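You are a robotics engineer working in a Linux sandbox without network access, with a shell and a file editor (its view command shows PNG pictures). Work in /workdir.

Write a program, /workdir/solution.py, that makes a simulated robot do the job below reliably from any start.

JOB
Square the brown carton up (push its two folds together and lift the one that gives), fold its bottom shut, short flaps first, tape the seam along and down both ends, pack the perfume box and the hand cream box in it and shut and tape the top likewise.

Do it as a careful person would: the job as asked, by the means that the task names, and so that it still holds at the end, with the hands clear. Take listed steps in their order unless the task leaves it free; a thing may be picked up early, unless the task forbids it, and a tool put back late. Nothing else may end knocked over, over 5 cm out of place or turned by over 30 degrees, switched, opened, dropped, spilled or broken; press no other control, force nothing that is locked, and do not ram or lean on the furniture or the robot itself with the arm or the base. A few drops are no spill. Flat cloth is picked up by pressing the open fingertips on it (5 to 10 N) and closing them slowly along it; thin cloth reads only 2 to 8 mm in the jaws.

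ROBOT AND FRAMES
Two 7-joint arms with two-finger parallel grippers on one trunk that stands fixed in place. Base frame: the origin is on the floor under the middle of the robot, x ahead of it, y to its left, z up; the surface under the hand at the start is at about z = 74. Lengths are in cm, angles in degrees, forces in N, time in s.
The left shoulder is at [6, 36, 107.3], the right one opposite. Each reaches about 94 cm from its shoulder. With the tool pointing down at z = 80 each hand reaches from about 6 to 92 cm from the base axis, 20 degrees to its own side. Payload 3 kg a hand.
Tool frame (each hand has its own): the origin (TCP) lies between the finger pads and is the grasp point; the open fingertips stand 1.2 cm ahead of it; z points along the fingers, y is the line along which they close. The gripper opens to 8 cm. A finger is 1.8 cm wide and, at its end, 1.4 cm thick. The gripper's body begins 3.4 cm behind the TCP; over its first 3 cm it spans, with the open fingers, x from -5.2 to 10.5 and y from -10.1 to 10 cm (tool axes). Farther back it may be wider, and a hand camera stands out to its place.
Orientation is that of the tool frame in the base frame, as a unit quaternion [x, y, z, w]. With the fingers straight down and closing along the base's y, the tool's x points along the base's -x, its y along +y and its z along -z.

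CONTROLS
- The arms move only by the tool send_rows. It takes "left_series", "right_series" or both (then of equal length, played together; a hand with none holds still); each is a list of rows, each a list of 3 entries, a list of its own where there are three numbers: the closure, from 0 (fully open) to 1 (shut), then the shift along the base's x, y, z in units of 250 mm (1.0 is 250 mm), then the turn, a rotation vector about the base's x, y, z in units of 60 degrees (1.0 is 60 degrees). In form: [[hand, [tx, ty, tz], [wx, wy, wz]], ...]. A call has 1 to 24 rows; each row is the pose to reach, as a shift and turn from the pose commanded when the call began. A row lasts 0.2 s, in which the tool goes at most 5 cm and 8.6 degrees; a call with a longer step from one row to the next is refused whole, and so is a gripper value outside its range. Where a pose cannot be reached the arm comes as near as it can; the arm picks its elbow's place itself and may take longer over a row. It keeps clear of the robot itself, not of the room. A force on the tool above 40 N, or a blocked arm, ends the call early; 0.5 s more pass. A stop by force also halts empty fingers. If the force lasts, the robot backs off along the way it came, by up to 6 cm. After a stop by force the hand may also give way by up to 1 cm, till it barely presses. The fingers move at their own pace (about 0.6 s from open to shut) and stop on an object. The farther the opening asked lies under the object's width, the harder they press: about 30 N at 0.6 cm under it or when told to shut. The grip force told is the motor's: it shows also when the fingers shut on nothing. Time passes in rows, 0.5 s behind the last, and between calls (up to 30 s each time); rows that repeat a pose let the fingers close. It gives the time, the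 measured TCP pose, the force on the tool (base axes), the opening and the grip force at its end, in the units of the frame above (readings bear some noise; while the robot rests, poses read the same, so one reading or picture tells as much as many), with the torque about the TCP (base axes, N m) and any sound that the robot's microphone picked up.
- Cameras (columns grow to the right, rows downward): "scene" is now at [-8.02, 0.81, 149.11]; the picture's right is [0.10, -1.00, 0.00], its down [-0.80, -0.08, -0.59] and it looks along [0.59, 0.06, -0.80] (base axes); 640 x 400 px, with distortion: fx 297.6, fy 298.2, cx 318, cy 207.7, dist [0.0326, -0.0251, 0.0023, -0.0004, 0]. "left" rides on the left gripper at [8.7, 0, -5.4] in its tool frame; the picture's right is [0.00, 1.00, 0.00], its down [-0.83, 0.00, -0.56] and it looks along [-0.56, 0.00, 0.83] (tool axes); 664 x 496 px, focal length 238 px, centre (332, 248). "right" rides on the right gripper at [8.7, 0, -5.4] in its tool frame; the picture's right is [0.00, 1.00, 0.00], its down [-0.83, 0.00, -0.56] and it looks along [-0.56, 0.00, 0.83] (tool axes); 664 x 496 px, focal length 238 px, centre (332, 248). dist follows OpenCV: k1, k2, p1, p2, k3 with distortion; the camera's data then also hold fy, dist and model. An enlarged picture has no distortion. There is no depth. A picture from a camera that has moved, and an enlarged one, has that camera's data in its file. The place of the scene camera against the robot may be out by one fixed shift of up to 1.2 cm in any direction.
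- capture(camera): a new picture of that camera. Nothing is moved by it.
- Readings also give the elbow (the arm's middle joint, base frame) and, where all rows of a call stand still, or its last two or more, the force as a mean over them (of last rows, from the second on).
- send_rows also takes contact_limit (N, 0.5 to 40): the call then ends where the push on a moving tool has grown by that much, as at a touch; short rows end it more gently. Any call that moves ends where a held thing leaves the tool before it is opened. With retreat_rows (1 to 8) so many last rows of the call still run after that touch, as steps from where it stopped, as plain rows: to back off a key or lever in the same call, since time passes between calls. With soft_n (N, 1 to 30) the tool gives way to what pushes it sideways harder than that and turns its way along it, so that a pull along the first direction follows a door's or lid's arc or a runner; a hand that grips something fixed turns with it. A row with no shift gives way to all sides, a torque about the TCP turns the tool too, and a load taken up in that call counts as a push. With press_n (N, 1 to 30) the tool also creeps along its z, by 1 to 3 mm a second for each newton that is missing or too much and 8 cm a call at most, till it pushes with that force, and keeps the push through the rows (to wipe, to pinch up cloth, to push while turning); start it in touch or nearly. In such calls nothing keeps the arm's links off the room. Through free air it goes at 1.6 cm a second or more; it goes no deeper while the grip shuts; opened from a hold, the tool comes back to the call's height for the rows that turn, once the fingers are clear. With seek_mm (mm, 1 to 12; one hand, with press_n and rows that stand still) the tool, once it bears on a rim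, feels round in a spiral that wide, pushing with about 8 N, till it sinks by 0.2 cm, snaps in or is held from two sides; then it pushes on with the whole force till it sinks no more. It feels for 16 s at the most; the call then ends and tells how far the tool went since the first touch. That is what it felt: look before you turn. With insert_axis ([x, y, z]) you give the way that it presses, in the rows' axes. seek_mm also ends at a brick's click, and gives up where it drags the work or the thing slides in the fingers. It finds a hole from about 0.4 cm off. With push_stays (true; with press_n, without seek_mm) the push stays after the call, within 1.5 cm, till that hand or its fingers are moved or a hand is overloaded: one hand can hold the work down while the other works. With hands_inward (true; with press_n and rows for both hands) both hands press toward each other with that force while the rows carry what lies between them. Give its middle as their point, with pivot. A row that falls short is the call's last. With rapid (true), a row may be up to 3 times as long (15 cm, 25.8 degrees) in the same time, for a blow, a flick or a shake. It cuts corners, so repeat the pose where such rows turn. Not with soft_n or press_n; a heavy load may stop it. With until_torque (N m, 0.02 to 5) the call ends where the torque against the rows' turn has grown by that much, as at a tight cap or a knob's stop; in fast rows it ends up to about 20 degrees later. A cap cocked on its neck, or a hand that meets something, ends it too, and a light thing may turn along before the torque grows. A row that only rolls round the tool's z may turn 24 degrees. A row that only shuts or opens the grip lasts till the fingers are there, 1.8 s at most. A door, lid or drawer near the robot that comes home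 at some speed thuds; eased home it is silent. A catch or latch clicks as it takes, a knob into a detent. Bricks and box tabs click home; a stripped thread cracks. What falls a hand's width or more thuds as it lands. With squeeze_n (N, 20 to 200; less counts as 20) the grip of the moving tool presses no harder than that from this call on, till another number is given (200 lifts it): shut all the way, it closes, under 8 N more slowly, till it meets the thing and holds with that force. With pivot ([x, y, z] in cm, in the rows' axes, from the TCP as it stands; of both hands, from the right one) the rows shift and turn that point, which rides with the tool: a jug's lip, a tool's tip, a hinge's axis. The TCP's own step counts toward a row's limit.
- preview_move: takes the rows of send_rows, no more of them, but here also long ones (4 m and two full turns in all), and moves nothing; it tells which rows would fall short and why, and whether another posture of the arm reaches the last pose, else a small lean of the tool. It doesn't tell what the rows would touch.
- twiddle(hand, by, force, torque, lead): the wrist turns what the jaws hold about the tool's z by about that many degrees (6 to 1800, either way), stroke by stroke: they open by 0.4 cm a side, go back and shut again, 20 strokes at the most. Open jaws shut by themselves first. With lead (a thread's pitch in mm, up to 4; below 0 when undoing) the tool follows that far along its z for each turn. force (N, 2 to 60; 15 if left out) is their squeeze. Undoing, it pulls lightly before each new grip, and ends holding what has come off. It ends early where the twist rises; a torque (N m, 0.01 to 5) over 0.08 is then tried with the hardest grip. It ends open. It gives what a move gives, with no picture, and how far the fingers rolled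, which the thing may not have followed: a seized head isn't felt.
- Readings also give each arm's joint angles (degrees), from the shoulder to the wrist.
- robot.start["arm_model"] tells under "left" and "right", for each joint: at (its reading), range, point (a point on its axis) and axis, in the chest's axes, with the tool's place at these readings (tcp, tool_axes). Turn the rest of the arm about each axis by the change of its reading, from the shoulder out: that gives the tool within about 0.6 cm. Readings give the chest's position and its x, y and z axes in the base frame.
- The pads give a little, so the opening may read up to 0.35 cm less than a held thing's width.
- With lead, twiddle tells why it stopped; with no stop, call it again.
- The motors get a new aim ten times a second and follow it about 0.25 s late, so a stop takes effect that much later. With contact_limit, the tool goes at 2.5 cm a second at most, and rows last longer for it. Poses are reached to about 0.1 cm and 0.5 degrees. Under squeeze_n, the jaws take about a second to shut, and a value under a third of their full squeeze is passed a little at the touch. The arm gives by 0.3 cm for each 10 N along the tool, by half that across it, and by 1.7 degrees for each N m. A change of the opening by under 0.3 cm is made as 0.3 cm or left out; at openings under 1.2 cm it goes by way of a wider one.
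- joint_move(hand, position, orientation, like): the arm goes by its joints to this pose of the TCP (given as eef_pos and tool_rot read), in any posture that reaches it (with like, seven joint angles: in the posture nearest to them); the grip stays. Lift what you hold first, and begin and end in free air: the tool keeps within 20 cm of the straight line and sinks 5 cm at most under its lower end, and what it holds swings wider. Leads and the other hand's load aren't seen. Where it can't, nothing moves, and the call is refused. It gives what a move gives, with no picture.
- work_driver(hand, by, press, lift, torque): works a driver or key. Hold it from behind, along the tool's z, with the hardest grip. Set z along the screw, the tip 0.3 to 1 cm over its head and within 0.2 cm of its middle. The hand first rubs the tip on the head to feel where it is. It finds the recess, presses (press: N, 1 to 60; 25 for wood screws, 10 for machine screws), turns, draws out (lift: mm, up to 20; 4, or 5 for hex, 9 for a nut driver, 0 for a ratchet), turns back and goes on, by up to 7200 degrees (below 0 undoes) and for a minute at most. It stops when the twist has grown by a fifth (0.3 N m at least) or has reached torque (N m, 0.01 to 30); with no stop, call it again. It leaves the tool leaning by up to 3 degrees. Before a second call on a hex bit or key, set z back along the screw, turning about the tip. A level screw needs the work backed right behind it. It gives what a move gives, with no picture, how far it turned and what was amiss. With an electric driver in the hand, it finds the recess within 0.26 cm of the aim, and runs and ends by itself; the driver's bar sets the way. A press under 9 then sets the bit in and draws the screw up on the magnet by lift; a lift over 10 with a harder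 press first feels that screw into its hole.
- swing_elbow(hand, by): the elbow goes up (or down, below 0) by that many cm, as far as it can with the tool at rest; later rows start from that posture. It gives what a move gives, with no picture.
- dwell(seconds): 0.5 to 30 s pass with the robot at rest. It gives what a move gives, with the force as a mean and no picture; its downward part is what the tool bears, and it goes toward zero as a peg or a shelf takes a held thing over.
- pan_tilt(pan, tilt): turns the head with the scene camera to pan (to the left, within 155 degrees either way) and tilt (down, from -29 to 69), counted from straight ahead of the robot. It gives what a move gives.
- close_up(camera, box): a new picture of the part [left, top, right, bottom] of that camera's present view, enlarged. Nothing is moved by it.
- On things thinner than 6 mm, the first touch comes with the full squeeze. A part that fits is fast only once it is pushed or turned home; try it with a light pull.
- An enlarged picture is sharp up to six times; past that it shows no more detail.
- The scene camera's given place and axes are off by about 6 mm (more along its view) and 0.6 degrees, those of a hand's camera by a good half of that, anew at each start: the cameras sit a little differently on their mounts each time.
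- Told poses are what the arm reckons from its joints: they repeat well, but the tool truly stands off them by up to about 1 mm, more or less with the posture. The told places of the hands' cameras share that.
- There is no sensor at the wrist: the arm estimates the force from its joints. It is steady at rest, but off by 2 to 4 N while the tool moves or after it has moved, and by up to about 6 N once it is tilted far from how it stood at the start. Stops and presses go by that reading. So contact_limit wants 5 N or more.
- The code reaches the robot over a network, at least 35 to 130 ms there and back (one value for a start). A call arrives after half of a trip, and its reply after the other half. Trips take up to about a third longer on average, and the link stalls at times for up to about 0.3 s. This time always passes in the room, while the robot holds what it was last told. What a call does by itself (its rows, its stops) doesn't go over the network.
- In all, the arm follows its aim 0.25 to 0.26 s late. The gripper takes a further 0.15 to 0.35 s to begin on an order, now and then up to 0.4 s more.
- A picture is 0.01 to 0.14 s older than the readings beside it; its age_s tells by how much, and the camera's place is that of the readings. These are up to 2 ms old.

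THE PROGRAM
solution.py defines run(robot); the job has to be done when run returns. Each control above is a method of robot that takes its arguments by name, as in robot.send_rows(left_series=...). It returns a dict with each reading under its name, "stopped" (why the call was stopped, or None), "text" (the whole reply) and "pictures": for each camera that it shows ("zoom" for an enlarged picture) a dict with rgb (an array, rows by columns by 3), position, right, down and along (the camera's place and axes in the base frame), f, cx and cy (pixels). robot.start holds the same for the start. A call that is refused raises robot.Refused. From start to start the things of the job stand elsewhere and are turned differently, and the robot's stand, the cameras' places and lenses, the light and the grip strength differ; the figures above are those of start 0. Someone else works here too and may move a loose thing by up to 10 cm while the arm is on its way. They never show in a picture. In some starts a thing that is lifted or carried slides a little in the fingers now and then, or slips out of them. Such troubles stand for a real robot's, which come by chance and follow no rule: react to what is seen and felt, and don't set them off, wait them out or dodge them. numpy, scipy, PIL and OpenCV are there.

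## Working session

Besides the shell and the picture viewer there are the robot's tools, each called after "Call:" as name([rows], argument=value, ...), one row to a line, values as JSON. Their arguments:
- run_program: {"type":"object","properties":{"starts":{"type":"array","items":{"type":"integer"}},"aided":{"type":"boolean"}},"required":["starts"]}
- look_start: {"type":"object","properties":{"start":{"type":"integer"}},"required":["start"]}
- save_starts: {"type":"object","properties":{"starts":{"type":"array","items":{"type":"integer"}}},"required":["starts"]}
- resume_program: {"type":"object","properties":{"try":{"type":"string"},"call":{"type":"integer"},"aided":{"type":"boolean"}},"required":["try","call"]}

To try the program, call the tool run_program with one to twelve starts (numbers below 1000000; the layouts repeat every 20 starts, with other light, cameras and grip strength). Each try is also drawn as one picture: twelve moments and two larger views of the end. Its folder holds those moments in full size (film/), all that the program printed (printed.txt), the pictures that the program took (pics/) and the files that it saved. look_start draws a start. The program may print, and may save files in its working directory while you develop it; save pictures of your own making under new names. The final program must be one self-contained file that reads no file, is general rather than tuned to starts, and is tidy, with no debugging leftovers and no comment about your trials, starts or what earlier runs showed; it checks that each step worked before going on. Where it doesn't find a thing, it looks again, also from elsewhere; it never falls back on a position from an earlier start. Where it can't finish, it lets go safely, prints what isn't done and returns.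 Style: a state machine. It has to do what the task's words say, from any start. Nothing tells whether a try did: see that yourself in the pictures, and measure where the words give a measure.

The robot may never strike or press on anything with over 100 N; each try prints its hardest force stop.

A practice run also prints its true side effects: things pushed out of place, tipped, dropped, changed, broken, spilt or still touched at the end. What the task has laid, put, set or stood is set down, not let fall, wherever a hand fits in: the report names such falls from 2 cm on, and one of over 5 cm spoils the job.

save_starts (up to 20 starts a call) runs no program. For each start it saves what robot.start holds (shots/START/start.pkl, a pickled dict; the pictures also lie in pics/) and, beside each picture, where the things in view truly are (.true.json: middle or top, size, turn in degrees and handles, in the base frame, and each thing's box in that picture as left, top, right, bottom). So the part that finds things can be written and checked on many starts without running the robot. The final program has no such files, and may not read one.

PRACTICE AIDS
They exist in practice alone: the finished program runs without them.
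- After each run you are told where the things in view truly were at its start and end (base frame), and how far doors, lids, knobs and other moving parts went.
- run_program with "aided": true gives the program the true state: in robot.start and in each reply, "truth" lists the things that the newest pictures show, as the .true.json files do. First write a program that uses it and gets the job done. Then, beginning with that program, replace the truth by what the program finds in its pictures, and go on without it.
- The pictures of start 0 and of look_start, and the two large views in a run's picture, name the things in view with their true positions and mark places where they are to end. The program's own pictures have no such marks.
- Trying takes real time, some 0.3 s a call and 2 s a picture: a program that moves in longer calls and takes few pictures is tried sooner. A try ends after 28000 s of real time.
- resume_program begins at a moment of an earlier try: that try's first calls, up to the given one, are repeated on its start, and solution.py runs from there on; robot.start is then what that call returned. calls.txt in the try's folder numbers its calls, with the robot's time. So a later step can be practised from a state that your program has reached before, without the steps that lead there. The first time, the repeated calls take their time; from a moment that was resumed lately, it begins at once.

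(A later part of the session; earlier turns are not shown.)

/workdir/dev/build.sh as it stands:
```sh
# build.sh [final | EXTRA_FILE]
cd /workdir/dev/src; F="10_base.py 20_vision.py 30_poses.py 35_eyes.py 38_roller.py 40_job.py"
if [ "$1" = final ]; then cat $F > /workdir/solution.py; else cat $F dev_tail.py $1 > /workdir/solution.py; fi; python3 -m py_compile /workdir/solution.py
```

```bash
cd /workdir && cat dev/src/40_job.py
```

```text
# ---------------------------------------------------------------- the job

class Job:
    """The state machine. Each state is a method that returns the next state.

    A working state first names the stages in which it may leave the carton. Then inspect
    sees which of them it is in, and picks the state that follows from there.
    """

    VISITS = {'inspect': 99, 'place_flat': 10, 'recover': 10, 'pack': 6, 'take_gun': 7, 'tape': 7, 'fetch_gun': 20,
              'set_carton': 8, 'check_box': 10, 'check_tape': 12}
    PARTS = ['square the carton up', 'shut its bottom', 'tape its bottom', 'pack the perfume box',
             'pack the hand cream box', 'shut its top', 'tape its top']

    def __init__(self, robot):
        self.arms, self.eyes = Arms(robot), Eyes(robot)
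        self.room = self.station = self.carton = self.views = None
        self.stage, self.expected = FLAT, {}
        self.gun_home, self.gun_away, self.roller = None, False, None
        self.packed, self.box_is, self.box_home = [], 'outside', None
        self.done, self.visits, self.failures = set(), Counter(), 0

    def run(self):
        state = self.survey
        while state:
            state = self.step(state)

    def step(self, state):
        name = state.__name__
        self.visits[name, self.stage.stance] += 1
        if self.visits[name, self.stage.stance] > self.VISITS.get(name, 4):
            return self.give_up
        try:
            state, self.failures = state(), 0
        except Trouble as trouble:
            print('%s: %s' % (name, trouble))
            self.failures += 1
            state = self.recover if self.failures < 3 else self.put_down
        return state

    @property
    def middle(self):
        """The height of the middle of the walls."""
        return TABLE + MIDDLE_HEIGHT[self.stage.stance]

    @property
    def top(self):
        return self.middle + SHUT_END

    @property
    def solids(self):
        return placed(carton_model(*self.stage), self.carton)

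    @property
    def taping_spot(self):
        """Where the gun can follow the seam."""
        return self.station._replace(yaw=np.interp(self.station.x, [56, 65], [205, 189]))

    @property
    def layby(self):
        """Where the gun has room to be swung to its full length."""
        return Spot(self.gun_home.x - 4, -55, -90)

    def expect(self, spot, **change):
        self.expected[self.stage._replace(**change)] = spot

    # ---- looking and deciding

    def survey(self):
        self.arms.park()
        edge, leaflet, goods, self.gun_home, self.carton = self.eyes.survey()
        self.room = Room(edge, furnish(leaflet, goods, self.gun_home))
        self.station = self.room.station()
        self.expect(self.carton)
        return self.place_flat

    def inspect(self):
        self.arms.park()
        self.stage, seen, self.views = self.eyes.carton(self.expected)
        planned = self.expected[self.stage]
        seen = seen.facing(planned.yaw)
        self.carton = seen._replace(yaw=planned.yaw) if seen.near(planned, 3, 3.5) else seen
        self.expected = {self.stage: self.carton}
        return self.decide()

    def decide(self):
        stance, short, long = self.stage
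        if self.gun_away:
            return self.fetch_gun
        if stance == 'flat':
            return self.place_flat
        if stance == 'lying':
            return self.check_walls
        if stance == 'on end':
            return self.turn_onto_bottom
        if stance == 'upright' and len(self.packed) < len(GOODS):
            if long != SPREAD:
                return self.open_top
            return self.pack if self.box_is == 'outside' else self.check_box
        if long in (SPREAD, 0):
            return self.check_short_flaps if short else self.fold_short_flaps
        return self.check_tape

    def check_walls(self):
        angle, seen = wall_angle(self.views, self.carton)
        self.stage, self.carton = self.stage._replace(short=angle), seen._replace(yaw=self.carton.yaw)
        if angle < 82:
            return self.square
        self.done.add('square the carton up')
        return self.stand_up

    def check_short_flaps(self):
        """The long flaps jam on short flaps that stand up too far."""
        down = min(short_flap_angles(self.views[0], self.carton, self.middle - TABLE)) > 78
        return self.fold_long_flaps if down else self.fold_short_flaps

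    def check_tape(self):
        """Look at the seam and the near wall from the head, and at the far wall from the right hand."""
        seam, near, far = tape_points(self.carton, self.top)
        if self.views[0].share('tape', seam) < 0.8:
            return self.take_gun
        end = 'bottom' if self.stage.stance == 'bottom up' else 'top'
        self.done.add('shut its ' + end)
        self.arms.closure['right'] = 0.0
        lookout = Pose(self.carton.at(-HALF_LENGTH - 4.5, 0, self.top + 5), tool(self.carton.yaw - 180))
        self.arms.move('right', [lookout.at_height(106), lookout])
        behind = self.eyes.take('right')
        self.arms.park('right')
        if min(self.views[0].share('tape', near), behind.share('tape', far)) > 0.8:
            self.done.add('tape its ' + end)
        elif self.visits['return_gun', self.stage.stance] < 3:
            print('the tape on the %s does not reach down both ends' % end)
            return self.take_gun
        return self.turn_onto_end if end == 'bottom' else self.report

    # ---- opening the flat carton

    def place_flat(self):
        """Press on the flat carton with both hands and slide it toward where it can be opened."""
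        arms, room = self.arms, self.room
        goal = room.squaring_spot(self.station)
        flat = self.carton = self.carton.facing(goal.yaw, 360)
        if flat.near(goal, 2.5, 5) and room.clearance(room.squaring_points(flat)) > min(
                1.0, room.clearance(room.squaring_points(goal)) - 0.7):
            return self.square
        path = [spot for spot in room.drag_path(flat, goal) if abs(spot.yaw - flat.yaw) < 72]
        line = 270 - (path[-1].yaw - flat.yaw) / 2
        offset = turn(Z, -flat.yaw) @ heading(line - 90) * 4

        def pose(hand, spot, height):
            return drag_pose(hand, spot.at(*offset[:2]), line + spot.yaw - flat.yaw, height)
        arms.closure = dict.fromkeys(HANDS, 1.0)
        arms.both(pose, [(flat, 22), (flat, 9)])
        if not self.look_at_flat(flat).near(flat, 2, 5):
            return self.place_flat
        arms.both(pose, [(flat, 1.9)], step=1)
        arms.both(pose, [(flat, 1.3)], step=0.3, hold=6, press_n=7)
        sunk = {hand: pose(hand, flat, 0).p[2] - arms.aim[hand].p[2] for hand in HANDS}
        arms.both(lambda hand, spot: pose(hand, spot, -sunk[hand]), [(spot,) for spot in path],
                  step=1.2, hold=1, press_n=7)
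        self.expect(path[-1])
        arms.both(pose, [(path[-1], 9)])
        self.look_at_flat(path[-1])
        return self.place_flat

    def look_at_flat(self, guess):
        self.carton = self.eyes.from_hands(HANDS, 'carton', flat_model(), guess)
        self.expect(self.carton)
        return self.carton

    def square(self):
        """Push the folds together, lift the right one, and bend the walls past square so that they stay."""
        arms, first = self.arms, self.stage.short
        flat = self.carton if self.stage == FLAT else self.carton.moved(WIDTH / 2 - fold_slide(first))

        def apart(hand, lift):
            return opening_pose(hand, flat, first, -FOLD_GAP).up(lift)
        arms.closure = dict.fromkeys(HANDS, 1.0)
        arms.both(apart, [(20 - first / 7,), (8,)])
        if self.stage == FLAT:
            if not self.look_at_flat(flat).near(flat, 1, 2):
                return self.place_flat
            flat = self.carton
        for angle in (12, 35, 60, 90):
            self.expect(flat.moved(fold_slide(angle) - WIDTH / 2), stance='lying', short=angle)
        arms.sync()
        arms.both(apart, [(8,), (1.5,)])
        arms.both(apart, [(0,)], step=0.4, hold=2)

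        def pose(hand, angle):
            return opening_pose(hand, flat, angle, np.interp(angle, [2, 8, 20, 35], [0.7, 0.6, 0.15, 0.0]))
        arms.both(pose, [(first,)], step=0.3, hold=3, jolts=1)
        for angles in ([3, 4, 6, 8, 10, 13, 16, 20, 25, 30, 35, 40], range(42, 85, 2)):
            arms.both(pose, [(angle,) for angle in angles if angle > first], hold=2, jolts=1)

        def swing_walls(start, end, count, rise, **options):
            arms.sync('right')
            arms.move('right', [arms.aim['right'].by(fold_place(flat, angle) - fold_place(flat, start))
                                .up((start - angle) * rise) for angle in np.linspace(start, end, count)], **options)
        arms.move('right', [arms.aim['right'].up(-0.35)], hold=2, brace=True, jolts=1)
        arms.move('left', [arms.aim['left'].by(3 * Z - 2 * flat.along)], step=1, brace=True)
        arms.move('left', [fold_pose('left', flat, flat.at(-FLAT_HALF - 3, 0, TABLE + 18), 0)], hold=2, brace=True)
        swing_walls(86, 130, 22, 0, hold=2, press_n=14)
        arms.call('dwell', seconds=14)
        swing_walls(132, 90, 16, 0.04, hold=1)
        return self.inspect

    # ---- turning the carton

    def tumble(self, tumble, goal, stance, pinch_yaw):
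        arms, start, end = self.arms, self.carton.moved(yaw=pinch_yaw), goal.moved(yaw=pinch_yaw)
        self.expect(goal, stance=stance, short=0, long=0)

        def pose(hand, share, gap, lift):
            return tumble.pose(hand, start, end, share, gap, lift)
        arms.closure = dict.fromkeys(HANDS, Tumble.CLOSURE)
        arms.both(pose, [(0, 6, 12), (0, 2.5, 0)])
        arms.sync()
        arms.both(pose, [(0, -0.3, 0)], step=0.5, hold=3)
        arms.both(pose, [(share, -0.3, 1.2) for share in np.linspace(0, 1, 19)], step=1.5, hold=2)
        arms.both(pose, [(1, -0.3, 0.1)], step=0.4, hold=2)
        arms.both(pose, [(1, 2, 0.1)], step=0.5)
        arms.both(pose, [(1, 5, 12)])

    def stand_up(self):
        """Stand the open tube on its top flaps. The hands centre it, which tells the head's error."""
        goal = self.station._replace(yaw=np.interp(self.station.x, [53, 62], [FOLD_YAW, 262]))
        self.tumble(STAND_UP, goal, 'bottom up', 0)
        state = self.inspect()
        if self.stage.stance == 'bottom up' and self.carton.near(goal, 1, 4):
            self.eyes.calibrate(goal, self.eyes.near(self.views[:1], 'carton', carton_model(*self.stage), goal), 1.5)
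        return state

    def turn_onto_end(self):
        self.tumble(ONTO_END, self.station._replace(yaw=183.0), 'on end', 90)
        return self.inspect

    def turn_onto_bottom(self):
        self.tumble(ONTO_BOTTOM, self.station._replace(yaw=195.0), 'upright', 90)
        return self.inspect

    def swivel(self, goal, ways):
        """Close in on the carton's long sides by these ways, and turn it on the table between the hands."""
        arms, start = self.arms, self.carton
        arms.closure = dict.fromkeys(HANDS, 0.0)
        self.over_long_flaps()
        self.on_long_flaps([(ways[0][0], 3, 12), ways[0]])
        self.on_long_flaps(ways[1:], step=1.5)
        arms.both(lambda hand, spot: long_flap_pose(hand, spot, self.middle, *ways[-1]),
                  [(start.toward(goal, share),) for share in np.linspace(0, 1, 13)], step=1.5, hold=1)
        self.carton = goal

    def swivel_by_flaps(self, goal):
        self.expect(goal, long=0)
        self.swivel(goal, [(self.stage.long, 2.5)] + [(angle,) for angle in np.linspace(self.stage.long, 12, 6)])

    def set_carton(self):
        """Bring a carton that was pushed aside back for taping: first along its seam, then across and round."""
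        start, goal = self.carton, self.taping_spot
        ahead = (goal.at() - start.at()) @ start.along
        if abs(ahead) < 1.2:
            self.expect(goal)
            self.swivel(goal, [(0, 2.5, -3.5), (0, 0.05, -3.5)])
            self.on_long_flaps([(0, 2.5, -3.5), (0, 3, 6)], step=1)
            self.over_long_flaps()
            return self.inspect
        hand = 'left' if ahead > 0 else 'right'

        def pose(travel, *way):
            end = start.moved(SIDE[hand] * (LENGTH - WIDTH) / 2 + travel, 0, -90)
            return long_flap_pose(hand, end, self.middle, 0, *way)
        self.arms.closure[hand] = 0.0
        self.arms.move(hand, [pose(0, 3, 12).at_height(107), pose(0, 3, 8)])
        self.expect(start.moved(ahead))
        self.arms.ease(hand, [pose(0, 2.5, -3.5), pose(0, 0, -3.5), pose(ahead, 0, -3.5), pose(ahead, 2.5, -3.5)])
        return self.inspect

    def over_long_flaps(self):
        """Both hands stand upright over the long sides, so that the elbows stay in."""
        self.arms.play({hand: [Pose(self.carton.at(0, 17 * SIDE[hand], 107), tool(yaw))]
                        for hand, yaw in zip(HANDS, (180, 260))})

    def on_long_flaps(self, ways, face=1, **options):
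        self.arms.both(lambda hand, *way: long_flap_pose(hand, self.carton, self.middle, *way, face=face),
                       ways, **options)

    # ---- shutting an end

    def fold_short_flaps(self):
        """Fold both short flaps far past level and hold them there, for longer if a box is in their way."""
        arms = self.arms

        def pose(hand, *way):
            return short_flap_pose(hand, self.carton, self.middle, *way)
        self.expect(self.carton, short=FOLDED)
        arms.closure = dict.fromkeys(HANDS, 0.0)
        arms.both(pose, [(0, 2.5, 13), (0, 2.5)])
        met = arms.both(pose, [(angle,) for angle in range(0, 161, 5)], hold=2, contact_limit=15)
        arms.call('dwell', seconds=30 if met else 6)
        back = [(angle,) for angle in range(150, 55, -10) if pose('left', angle).p[2] > arms.aim['left'].p[2]]
        arms.both(pose, back + [(60, 1, 4.5)])
        return self.inspect

    def fold_long_flaps(self):
        """Turn the seam to where the gun can follow it, and crease the long flaps shut."""
        self.swivel_by_flaps(self.taping_spot)
        self.expect(self.carton, long=CREASED)
        self.on_long_flaps([(angle, -0.5 * angle / 90) for angle in range(18, 91, 6)], hold=12)
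        self.on_long_flaps([(angle, 0.2) for angle in (80, 65, 50, 35)] + [(30, 3, 7)])
        self.over_long_flaps()
        return self.inspect

    def press_flaps(self, along, lean, approach):
        """The left hand comes down on both long flaps and keeps pressing."""
        pose = holding_pose(self.carton, along, self.top, lean)
        self.arms.closure['left'] = 0.0
        self.arms.move('left', [pose.up(approach + 4).by(-16 * self.carton.across), pose.up(approach)])
        self.arms.move('left', [pose.up(-0.1)], step=0.8)
        self.arms.move('left', [self.arms.aim['left']], hold=8, press_n=18, push_stays=True)

    def release_flaps(self):
        lifted = self.arms.aim['left'].up(5)
        self.arms.move('left', [lifted, lifted.up(3).by(-22 * self.carton.across)], brace=True)

    # ---- the tape gun

    def on_handle(self):
        return abs(self.arms.opening('right') - GUN_HANDLE) < 0.3

    def grip_handle(self, squeeze):
        self.arms.grip('right', 1.0, squeeze_n=squeeze)
        if not self.on_handle():
            self.arms.grip('right', 0.2)
            raise Trouble('the fingers missed the handle of the tape gun')

    def take_gun(self):
        arms = self.arms
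        if not self.carton.near(self.taping_spot.moved(-1.5), 3, 7):
            return self.set_carton
        roll, gun, _ = self.eyes.gun(self.solids)
        if roll or not gun.near(self.gun_home, 3.5, 20):
            return self.fetch_gun
        arms.closure['right'] = 0.2
        arms.move('right', [gun_grip_pose(gun).up(height) for height in (28, 9)])
        gun = self.eyes.from_hands(['right'], 'gun', gun_model(), gun)
        self.gun_away, self.roller = True, Roller(arms, self.carton, self.top)
        arms.ease('right', [gun_grip_pose(gun).up(height) for height in (7, 0)])
        self.grip_handle(200)
        arms.move('right', gun_raising(gun), step=2)
        if not self.on_handle():
            raise Trouble('the tape gun has turned in the fingers')
        return self.tape

    def tape(self):
        """Roll the tape up the far wall, along the seam and down the near wall, and cut it."""
        roller = self.roller
        self.expect(self.carton, long=90)
        roller.go_behind()
        self.press_flaps(7.5, 12, 7)
        roller.check_grip()
        roller.climb_far_wall()
        roller.start_seam()
        self.release_flaps()
        roller.finish_seam()
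        self.press_flaps(-6, 0, 5)
        roller.descend_near_wall()
        roller.cut()
        roller.go_aside()
        return self.return_gun

    def return_gun(self):
        self.lay_gun_down()
        self.release_flaps()
        if not self.eyes.from_hands(['right'], 'gun', gun_model(), self.gun_home).near(self.gun_home, 3.5, 20):
            raise Trouble('the tape gun is not back in its place')
        self.gun_away = False
        return self.inspect

    def lay_gun_down(self):
        """Lay the gun in its place, or on the lay-by if it stands too far out of the hand for that."""
        arms = self.arms
        slide = gun_slide(self.eyes.take('right'), arms.pose('right'))
        way = gun_lowering(self.layby, slide) if slide > 2.8 else gun_raising(self.gun_home)[::-1]
        start, pose = way[0].up(2.5), arms.aim['right']
        arms.move('right', [pose.at_height(max(pose.p[2], start.p[2])), start])
        arms.move('right', [pose.up(1.5) for pose in way], step=2, contact_limit=15)
        if arms.aim['right'].p[2] > TABLE + 9:
            raise Trouble('the tape gun met the table too soon')
        arms.touch('right', -Z, 2.5, step=0.15)
        arms.grip('right', 0.2)
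        arms.move('right', [arms.aim['right'].up(9)])

    def fetch_gun(self):
        """Push a fallen gun over if it stands on edge, else slide it by its roll to its place or to be flipped."""
        roll, gun, _ = self.eyes.gun(self.solids)
        model, room = gun_model(roll), self.room.round_carton(self.carton, self.stage, 'gun')
        point = np.append(model[0].mean(0)[:2], model[0][:, 2].max())
        goal = self.layby if roll else self.gun_home
        self.gun_away = True
        if roll % 180:
            goals = [gun.moved(0, 9 * side) for side in (np.sign(roll), -np.sign(roll))]
            goal = max(goals, key=lambda goal: min(room.clearance(np.vstack(placed(model, goal))), 1))
            self.slide(*room.stroke([gun.toward(goal, k / 3) for k in range(4)], point), 1.0)
        elif not gun.near(goal, 3.5, 20):
            self.slide(*room.stroke(room.route(model, gun, goal), point), 0.4)
        elif roll:
            return self.flip_gun(gun)
        else:
            self.gun_away = False
            return self.decide()
        return self.inspect

    def flip_gun(self, gun):
        arms, (grip, *way) = self.arms, gun_flipping(gun)
        arms.closure['right'] = 0.2
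        arms.move('right', [grip.up(28), grip.up(9)])
        arms.ease('right', [grip])
        self.grip_handle(20)
        with suppress(Trouble):
            arms.move('right', way, step=1.5, hold=1)
        return self.put_down

    def slide(self, hand, poses, closure):
        """Press the fingertips on a thing and lead it through these poses."""
        arms = self.arms
        arms.closure[hand] = closure
        arms.move(hand, [poses[0].at_height(106), poses[0].up(12)])
        arms.ease(hand, [poses[0].up(2)])
        arms.move(hand, [arms.aim[hand]], hold=14, press_n=7)
        sunk = poses[0].p[2] - arms.aim[hand].p[2]
        if sunk > 2:
            raise Trouble('the %s fingers found nothing to press on' % hand)
        arms.move(hand, [pose.up(-sunk) for pose in poses], step=1.2, hold=1, press_n=7)

    # ---- packing

    def open_top(self):
        """Turn the carton to the left arm and bend its long flaps outward to make room for the hand."""
        self.swivel_by_flaps(self.station)
        self.expect(self.carton, long=SPREAD)
        self.on_long_flaps([(0, 2), (0, 2, 11)])
        self.on_long_flaps([(0, 1.2, 11), (0, 1.2, 5.5)], face=-1)
        self.on_long_flaps([(angle, 0, 5.5) for angle in np.linspace(0, -95, 17)], face=-1, hold=5)
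        self.on_long_flaps([(angle, 0.2, 5.5) for angle in np.linspace(-95, -35, 5)] + [(-20, 0, 12)], face=-1)
        return self.inspect

    @property
    def next_box(self):
        """The next box to pack, its spot across the middle of the carton, and the height of what it will lie on."""
        floor = CARD + sum(GOODS[name][2] for name in self.packed)
        return list(GOODS)[len(self.packed)], self.carton.moved(yaw=-270), floor

    def pack(self):
        """Lay the next box across the middle of the carton, where the short flaps sweep past it."""
        arms, name = self.arms, self.next_box[0]
        box = self.eyes.box(name, self.solids).facing(75)
        room = self.room.round_carton(self.carton, self.stage, name, *self.packed)
        if room.clearance(box.at()[None]) > 0 > room.clearance(gripping_points(name, box)):
            return self.clear_box(room, name, box)
        arms.swing('left', box_pose(name, box).at_height(101), [8.0, 12.0, 8.0, 115.0, -5.0, 55.0, box.yaw - 165])
        arms.move('left', [box_pose(name, box).up(9)])
        self.box_home = box_pose(name, self.eyes.from_hands(['left'], name, box_model(name), box))
        self.lift_box(name, self.box_home)
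        self.carry_box(box_pose(*self.next_box))
        return self.check_box

    def clear_box(self, room, name, box):
        """Slide a box that has fallen beside the tray to where the hand can grip it."""
        around = np.arange(-18, 19, 3)
        xs = [x for x in box.x + around if room.edge + 11 < x < 75]
        goal = room.roomiest(gripping_points(name, Spot(0, 0, box.yaw)), box, xs, box.y + around, 4)
        model = box_model(name, 0)
        self.slide(*room.stroke(room.route(model, box, Spot(*goal, box.yaw)), GOODS[name] * Z), 1.0)
        return self.inspect

    def lift_box(self, name, pose):
        arms, (_, width, height) = self.arms, GOODS[name]
        opened = arms.closure['left'] = 1 - (width + 2.4) / 8
        arms.ease('left', [pose.up(6), pose])
        arms.grip('left', 1.0, squeeze_n=20)
        if not height - 0.5 < arms.opening('left') < width + 0.5:
            arms.grip('left', opened)
            raise Trouble('the fingers missed the ' + name)
        self.box_is = 'lifted'
        arms.move('left', [pose.up(2.4)], step=1)

    def carry_box(self, goal):
        arms = self.arms
        arms.move('left', [arms.aim['left'].at_height(99), goal.at_height(99)])
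        arms.sync()
        arms.move('left', [goal.at_height(96), goal.up(2.4)], step=1.5)
        self.release_box(goal)

    def release_box(self, goal):
        arms = self.arms
        arms.touch('left', -Z, arms.aim['left'].p[2] - TABLE - 2, step=0.12)
        if arms.holds('left'):
            self.box_is = 'set down'
        arms.grip('left', 1 - (arms.opening('left') + 2.4) / 8)
        arms.move('left', [goal.at_height(97)], step=2)

    def check_box(self):
        """Look into the carton. A box that has fallen in is set down anew if the hand fits round it."""
        name, place, floor = self.next_box
        goal, model = box_pose(name, place, floor), box_model(name, floor)
        self.arms.move('left', [goal.at_height(97)])
        view = self.eyes.take('left')
        inside = placed([block(np.arange(-10, 11), np.arange(-6, 7), [3.5])], self.carton)[0]
        if view.share(name, inside) < 0.03:
            self.box_is = 'outside'
            return self.inspect
        box = self.box_is == 'lifted' and self.eyes.near([view], name, model, place)
        if box and box.near(place, 2.5, 15):
            self.box_is = 'fallen in'
            self.lift_box(name, goal)
            self.release_box(goal)
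            return self.check_box
        self.packed, self.box_is = self.packed + [name], 'outside'
        self.done.add('pack the ' + name)
        return self.inspect

    # ---- when a step fails

    def let_go(self):
        """Draw the empty hands back, and put whatever is held where it came from."""
        arms = self.arms
        arms.sync()
        empty = [hand for hand in HANDS if not arms.holds(hand)]
        with suppress(Trouble):
            arms.play({hand: [arms.aim[hand].by(-4 * arms.aim[hand].R[:, 2])] for hand in empty}, step=1)
        if arms.holds('right'):
            if arms.aim['left'].p[1] < 15:
                self.release_flaps()
            self.roller.withdraw()
            self.lay_gun_down()
        if arms.holds('left'):
            self.carry_box(self.box_home)
        arms.park()

    def recover(self):
        self.let_go()
        return self.inspect if self.room else self.survey

    def put_down(self):
        """Set down right under the hand what could not be brought back."""
        for hand in filter(self.arms.holds, HANDS):
            with suppress(Trouble):
                self.arms.touch(hand, -Z, 40, step=0.2)
            self.arms.grip(hand, 0.2)
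        return self.recover

    def give_up(self):
        for attempt in (self.let_go, self.put_down, self.arms.park):
            with suppress(Trouble):
                attempt()
        return self.report

    def report(self):
        missing = [part for part in self.PARTS if part not in self.done] + ['put the tape gun back'] * self.gun_away
        print('Not done: ' + ', '.join(missing) if missing else 'The carton is packed and taped.')


def run(robot):
    Job(robot).run()
```

```bash
cd /workdir && cat dev/src/dev_tail.py; ls dev; cat dev/sum.sh dev/lg.sh dev/mk.sh dev/ed.py; cat dev/drop_lab.py
```

```text
import pickle, traceback, time, os
LOG=open('log.txt','w',buffering=1)
def log(*a): LOG.write(' '.join(map(str,a))+'\n')
def f1(v): return '['+' '.join('%.1f'%x for x in v)+']' if v is not None else 'None'
def true_carton(T,stance):
    P=lambda n:T.get('brown carton'+n)
    if stance=='flat':
        t=P('') or P(' inside')
        if t is None: return None
        c=np.array(t['centre']) if 'centre' in t else np.array(t['top'])+4.3*heading(t['yaw']+90)
        return Spot(c[0],c[1],t['yaw']).moved(7.5)
    pairs=[(P(' left wall'),P(' right wall'),0),(P(''),P(' back wall'),90)]
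    if stance=='lying' and P(''): return Spot(*P('')['centre'][:2],P('')['yaw'])
    if stance=='on end': pairs=pairs[1:]
    for a,b,o in pairs:
        if a and b:
            a,b=np.array(a['centre']),np.array(b['centre']); return Spot(*((a+b)/2)[:2],yaw_of(b-a)+o)
class Proxy:
    def __init__(s,robot): s.r=robot; s.n=0; s.start=robot.start; s.Refused=robot.Refused; s.T={}; s.A={}; s.last=robot.start; s.ext=[0,0]; s.npic=0; s.state=''
    def __getattr__(s,k):
        def f(**a):
            s.n+=1; r=getattr(s.r,k)(**a)
            if 'left_elbow' in r: s.last=r; s.ext=[max(s.ext[0],r['left_elbow'][1]),min(s.ext[1],r['right_elbow'][1])]
            if k in('capture','close_up'):
                s.T={t['name']:t for t in r.get('truth',[])}; s.A=s.T if k=='close_up' else {**s.A,**s.T}
                for c,p in r['pictures'].items():
                    s.npic+=1; p=dict(p); p['png']=cv2.imencode('.png',p.pop('rgb'))[1]; pickle.dump(dict(pic=p,truth=s.T,call=s.n),open('%03d_%s_%s.pkl'%(s.n,s.state,c),'wb'))
            if k in('send_rows','dwell') and max(np.linalg.norm(r[x+'_wrist_force']) for x in HANDS)>globals().get('FMIN',17): log('   FORCE #%d %s'%(s.n,s.state),' '.join('%s %.0f %s'%(x[0],np.linalg.norm(r[x+'_wrist_force']),f1(r[x+'_wrist_force'])) for x in HANDS))
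            h=[l for l in r['text'].split('\n') if 'heard' in l and ('thud' in l or 'snap' in l or 'rip' not in l)]
            if h or (r.get('stopped') and 'as much as' not in r['stopped']): log('   #%d'%s.n,k,h,r.get('stopped'))
            return r
        return f
def note(a,tag):
    log('   %s'%tag,' | '.join('%s %s e%s F%s w%.2f g%.0f J%s'%(h[0],f1(a.pose(h).p),f1(a.pose(h).p-a.aim[h].p),f1(a.reply[h+'_wrist_force']),a.opening(h),a.reply[h+'_gripper_force'],[round(x) for x in a.reply[h+'_joint angles']]) for h in HANDS).replace(', ',','))
def spy(owner,name,show):
    old=getattr(owner,name) if not isinstance(owner,dict) else owner[name]
    def new(*a,**k):
        t=time.process_time(); r=old(*a,**k); log('   ',name,show(r,*a,**k),'(%.1fs)'%(time.process_time()-t)); return r
    owner.__setitem__(name,new) if isinstance(owner,dict) else setattr(owner,name,new)
NAMES={'gun':'red tape gun'}
def truth_of(px,name,stance='flat',like=None):
    if name=='carton': t=true_carton(px.A,stance) if stance!='flat' else true_carton(px.T,stance)
    else: t=px.T.get(NAMES.get(name,name)); t=t and Spot(*t['centre'][:2],t['yaw'])
    if not t or like is None: return ''
    t=t.facing(like.yaw); d=like.at()-t.at(); return 'err(al %.2f ac %.2f yaw %.1f)'%(d@like.along,d@like.across,like.yaw-t.yaw)
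def angles(px): return ' '.join(sorted(''.join(w[0] if w!='back' else 'K' for w in n.split()[2:])+'=%.0f'%t['now'] for n,t in px.A.items() if 'now' in t and abs(t['now'])>1.5))
RESUME=None
def run(robot):
    px=Proxy(robot); job=Job(px); state=job.survey; G=globals()
    spy(Eyes,'from_hands',lambda r,s,h,n,m,g:'%s %s guess %s %s'%(n,f1(r),f1(g),truth_of(px,n,like=r)))
    spy(Eyes,'survey',lambda r,s:'edge %.1f leaflet %s goods %s gun %s flat %s shift %s %s'%(r[0],f1(r[1]),[f1(v) for v in r[2].values()],f1(r[3]),f1(r[4]),f1(s.shift),truth_of(px,'carton',like=r[4])))
    spy(Eyes,'carton',lambda r,s,e:'%s %s planned %s %s %s'%(tuple(r.kind),f1(r.spot),f1(e[r.kind]),truth_of(px,'carton',r.kind.stance,r.spot),angles(px)))
    old_best=Eyes.best
    def best(s,views,colour,models,guesses,slack=1.0):
        r=old_best(s,views,colour,models,guesses,slack)
        if colour=='carton' and len(models)>1 and r:
            m=Match(views,colour); v={k:m.merit(placed(models[k],m.fit(models[k],guesses[k]))) for k in models if guesses[k]}
            log('    jury',{'%s/%d/%d'%k:round(100*x/max(v.values()),1) for k,x in v.items()})
        return r
    Eyes.best=best
    old_acc=Match.accepts
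    def accepts(s,solids,slack):
        f=s.faults(solids); r=old_acc(s,solids,slack)
        if max(f[0]/.5,f[1]/.14/slack,f[2]/.4/slack)>.8 and f[0]<.8: log('    MARGIN #%d'%px.n,r,'%.2f %.2f %.2f slack %.1f'%(*f,slack))
        return r
    Match.accepts=accepts
    spy(Eyes,'gun',lambda r,s,*a:'%s %s TRUE %s'%(r.kind,f1(r.spot),(lambda t:t and '%s yaw %s tilt %s h %s'%(t['centre'],t['yaw'],t['tilt'],t['handles']))(px.A.get('red tape gun'))))
    spy(Room,'route',lambda r,*a:'%d: '%len(r)+' '.join('%.0f,%.0f,%.0f'%tuple(x) for x in r[::3]+r[-1:])); spy(Room,'stroke',lambda r,*a:'%s %d cam %.0f..%.0f lean %.0f'%(r[0],len(r[1]),yaw_of(r[1][0].R[:,0]),yaw_of(r[1][-1].R[:,0]),-math.degrees(math.asin(r[1][0].R[2,0]))))
    spy(Eyes,'box',lambda r,s,n,*a:'%s %s'%(f1(r),truth_of(px,n,like=r)))
    spy(G,'gun_slide',lambda r,*a:'%.2f'%r); spy(Eyes,'calibrate',lambda r,s,*a:f1(s.shift))
    spy(G,'wall_angle',lambda r,*a:'%.0f %s'%(r[0],f1(r[1]))); spy(G,'short_flap_angles',lambda r,*a:f1(r)); spy(View,'share',lambda r,*a:'%.2f'%r)
    spy(Roller,'roll',lambda r,s,*w,**k:'%s lag %.2f dz %.2f F%s w%.2f g%.0f slide %.2f %s'%(f1(w[-1]),s.lag(),(s.arms.pose('right').p-s.arms.aim['right'].p)[2],f1(s.arms.reply['right_wrist_force']),s.arms.opening('right'),s.arms.reply['right_gripper_force'],s.slide,s.arms.reply['text'].count('rip,')+s.arms.reply['text'].count(': rip')))
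    spy(Arms,'touch',lambda r,s,h,*a,**k:'%s %s z %.2f w%.2f'%(r,h,s.pose(h).p[2],s.opening(h)))
    if RESUME:
        d=pickle.load(open(RESUME,'rb')); px.n=d.pop('n'); state=getattr(job,d.pop('state')); job.arms.closure=d.pop('closure'); e=d.pop('eyes')
        job.eyes.tints,job.eyes.shift,job.eyes.top=e[:3]; job.eyes.overview=View.__new__(View); job.eyes.overview.__dict__.update(e[3])
        edge,ob=d.pop('room'); ob=ob if isinstance(ob,dict) else {'tray':ob[:1],'perfume box':ob[1:2],'hand cream box':ob[2:3],'gun':ob[3:6],'leaflet':ob[6:]}; job.room=Room(edge,{k:[Obstacle(Spot(*o[0]),*o[1:]) for o in v] for k,v in ob.items()})
        job.station,job.carton,job.gun_home=(Spot(*d[k]) for k in('station','carton','gun_home')); job.stage=Stage(*d['stage']); job.expected={Stage(*k):Spot(*v) for k,v in d['expected'].items()}
        job.gun_away,job.packed,job.done=d['gun_away'],list(d['packed']),d['done']; job.box_is=d.get('box',('outside',))[0]; job.roller=Roller(job.arms,job.carton,job.top) if job.stage.stance in MIDDLE_HEIGHT else None
        if 'prepare' in G: state=prepare(job,state) or state
    N0=px.n
    try:
        while state:
            px.state=state.__name__; log('STATE #%d t=%.0f'%(px.n,px.last['time']),px.state,'elbows %.0f %.0f'%tuple(px.ext)); px.ext=[0,0]
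            if job.room and px.state!='check_tape':
                o=job.eyes.overview.__dict__
                pickle.dump(dict(n=px.n,state=px.state,closure=job.arms.closure,eyes=(job.eyes.tints,job.eyes.shift,job.eyes.top,{k:o[k] for k in('position','axes','focal','centre')}),room=(job.room.edge,{k:[(tuple(o[0]),)+tuple(o[1:]) for o in v] for k,v in job.room.things.items()}),station=tuple(job.station),carton=tuple(job.carton),gun_home=tuple(job.gun_home),stage=tuple(job.stage),expected={tuple(k):tuple(v) for k,v in job.expected.items()},gun_away=job.gun_away,packed=job.packed,box=(job.box_is,),done=job.done),open('S%d_%s.st'%(px.n,px.state),'wb'))
            if px.state in G.get('UNTIL',()) and px.n>N0: break
            state=job.step(state)
            if state==job.recover:
                note(job.arms,'TROUBLE'); log(job.arms.reply['text'][:400])
                if G.get('STOP'): break
    except Exception as e:
        log(traceback.format_exc()); print('CRASH in',px.state,repr(e)[:300])
a.png
abort_lab.py
b.png
build.sh
build_truth.sh
carton_all.py
climb_lab.py
coll.py
data.py
dl.sh
drop_lab.py
ed.py
exp.sh
exp2.sh
farwall.py
grip_room.py
gun_all.py
gun_one.py
gun_test.py
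held_lab.py
jab_lab.py
kin.py
last.sh
layouts.py
lg.sh
lib0.py
m0.png
m1.png
margins.py
mk.sh
mont.py
nl.sh
note_lab.py
once_lab.py
plate_lab.py
rect.py
show3.py
slid_lab.py
slip_lab.py
square_lab.py
src
src_074
src_083
src_092
src_099
src_100
src_aided
steps.py
sum.sh
survey.py
t1.py
t10.py
t11.py
t12.py
t13.py
t14.py
t2.py
t3.py
t4.py
t5.py
t6.py
t7.py
t8.py
t9.py
tails.py
tape_lab.py
tape_room.py
tapekin.py
tapekin2.py
tapekin3.py
toptail_lab.py
tp.sh
v.py
x.py
#!/bin/bash
# sum.sh RUN : one short block per start
for d in /workdir/runs/$1_start*; do
python3 - $d <<'PY'
import sys,re,os
d=sys.argv[1]; L=open(d+'/log.txt').read().split('\n')
st=[l.split()[3] for l in L if l.startswith('STATE')]
ab=''.join({'place_flat':'p','square':'Q','stand_up':'U','fold_short_flaps':'s','fold_long_flaps':'l','take_gun':'g','tape':'T','return_gun':'r','turn_onto_end':'e','turn_onto_bottom':'b','open_top':'o','pack':'P','recover':'!','fetch_gun':'F','give_up':'X','report':'.','check_tape':'c','put_down':'V','set_carton':'C','check_box':'k'}.get(s,'') for s in st)
g=[re.search(r' g(\d+)',l).group(1) for l in L if l.startswith('    roll')]
errs=[tuple(map(float,m.groups())) for l in L if l.startswith('    carton') for m in [re.search(r'err\(al (\S+) ac (\S+) yaw (\S+)\)',l)] if m]
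print(os.path.basename(d),ab,'grip',g[:1],'shares',' '.join(l.split()[1] for l in L if l.startswith('    share')),'maxerr',[max(abs(e[i]) for e in errs) for i in range(3)] if errs else '', 'elbow',max(int(l.split()[-2]) for l in L if l.startswith('STATE')))
for l in L:
    if ('stopped' in l or 'thud' in l) and l.startswith('   #') or 'Traceback' in l: print('    ',l[:170])
PY
done
#!/bin/bash
# lg.sh RUN START [grep -E pattern] ; default: everything but roller lines
f=/workdir/runs/$1_start$2/log.txt
if [ -n "$3" ]; then grep -E "$3" $f | cut -c1-${4:-220}; else grep -v "^    roll" $f | cut -c1-220; fi
#!/bin/bash
# mk.sh RUN_start STATEFILE LAB "python settings"
{ echo "RESUME='/workdir/runs/$1/$2.st'"; echo "$4"; [ -n "$3" ] && cat /workdir/dev/$3.py; } > /workdir/dev/x.py; bash /workdir/dev/build.sh /workdir/dev/x.py
B,V,P,E,R,J,T=['/workdir/dev/src/%s.py'%n for n in ('10_base','20_vision','30_poses','35_eyes','38_roller','40_job','dev_tail')]
def sub(f,a,b,n=1):
    s=open(f).read(); assert a in s,(f,a); open(f,'w').write(s.replace(a,b,n))
def between(f,a,b,new):
    s=open(f).read(); i=s.index(a); j=s.index(b,i); open(f,'w').write(s[:i]+new+s[j:])

import random
LAB_DROPS=globals().get('LAB_DROPS',6)
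def prepare(job,state):
    rnd=random.Random(globals().get('SEED',1)); a=job.arms; count=[0]
    job.VISITS=dict.fromkeys(['inspect','recover','take_gun','tape','fetch_gun','set_carton','put_down'],200)
    def tape():
        if count[0]>=LAB_DROPS: return None
        count[0]+=1; job.expect(job.carton,long=90); r=job.roller; c=job.carton; start=a.aim['right']
        b=lambda al,k:r.pose(r.FAR-al,85-job.top,100).by(k*c.across); cut=r.pose(r.NEAR+2.5,-5.5,125); p=cut.by(12*c.across)
        kind=rnd.choice(globals().get('KINDS',['raise','raise','way','way','back'])); u=rnd.random()
        ways={'raise':gun_raising(job.gun_home)[::-1][:12],'way':[start,b(-1.5,15),b(0,12.5),b(1.6,10.5),b(2.5,0)],'back':[start,start.up(2.5),p.by(4*(c.across-c.along)),p,cut]}[kind]
        k=u*(len(ways)-1); a.move('right',ways[1:int(k)+1]+[Leg('right',ways[int(k)],ways[int(k)+1]).pose(k%1)])
        log('DROP',count[0],kind,'%.2f'%u,f1(a.aim['right'].p)); a.closure['right']=0.0
        with suppress(Trouble): a.move('right',[a.aim['right']],hold=3)
        raise Trouble('lab drop')
    tape.__name__='tape'; job.tape=tape
    def step(state,old=job.step):
        r=old(state)
        if r==job.recover and 'lab drop' not in LAST[0]:
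            FAILS[0]+=1; log('  WHY',LAST[0])
            if FAILS[0]>globals().get('MAXFAIL',4): return None
        return r
    job.step=step
LAST=['']; FAILS=[0]
def print(*a): LAST[0]=' '.join(map(str,a))
_gun=Eyes.gun
def gun_zoomed(s,*a):
    r=_gun(s,*a)
    if r.kind: s.take('scene',np.vstack(placed(gun_model(r.kind),r.spot))[::9])
    return r
Eyes.gun=gun_zoomed
```

```bash
cd /workdir && bash dev/build.sh && echo ok
```

```text
ok
```

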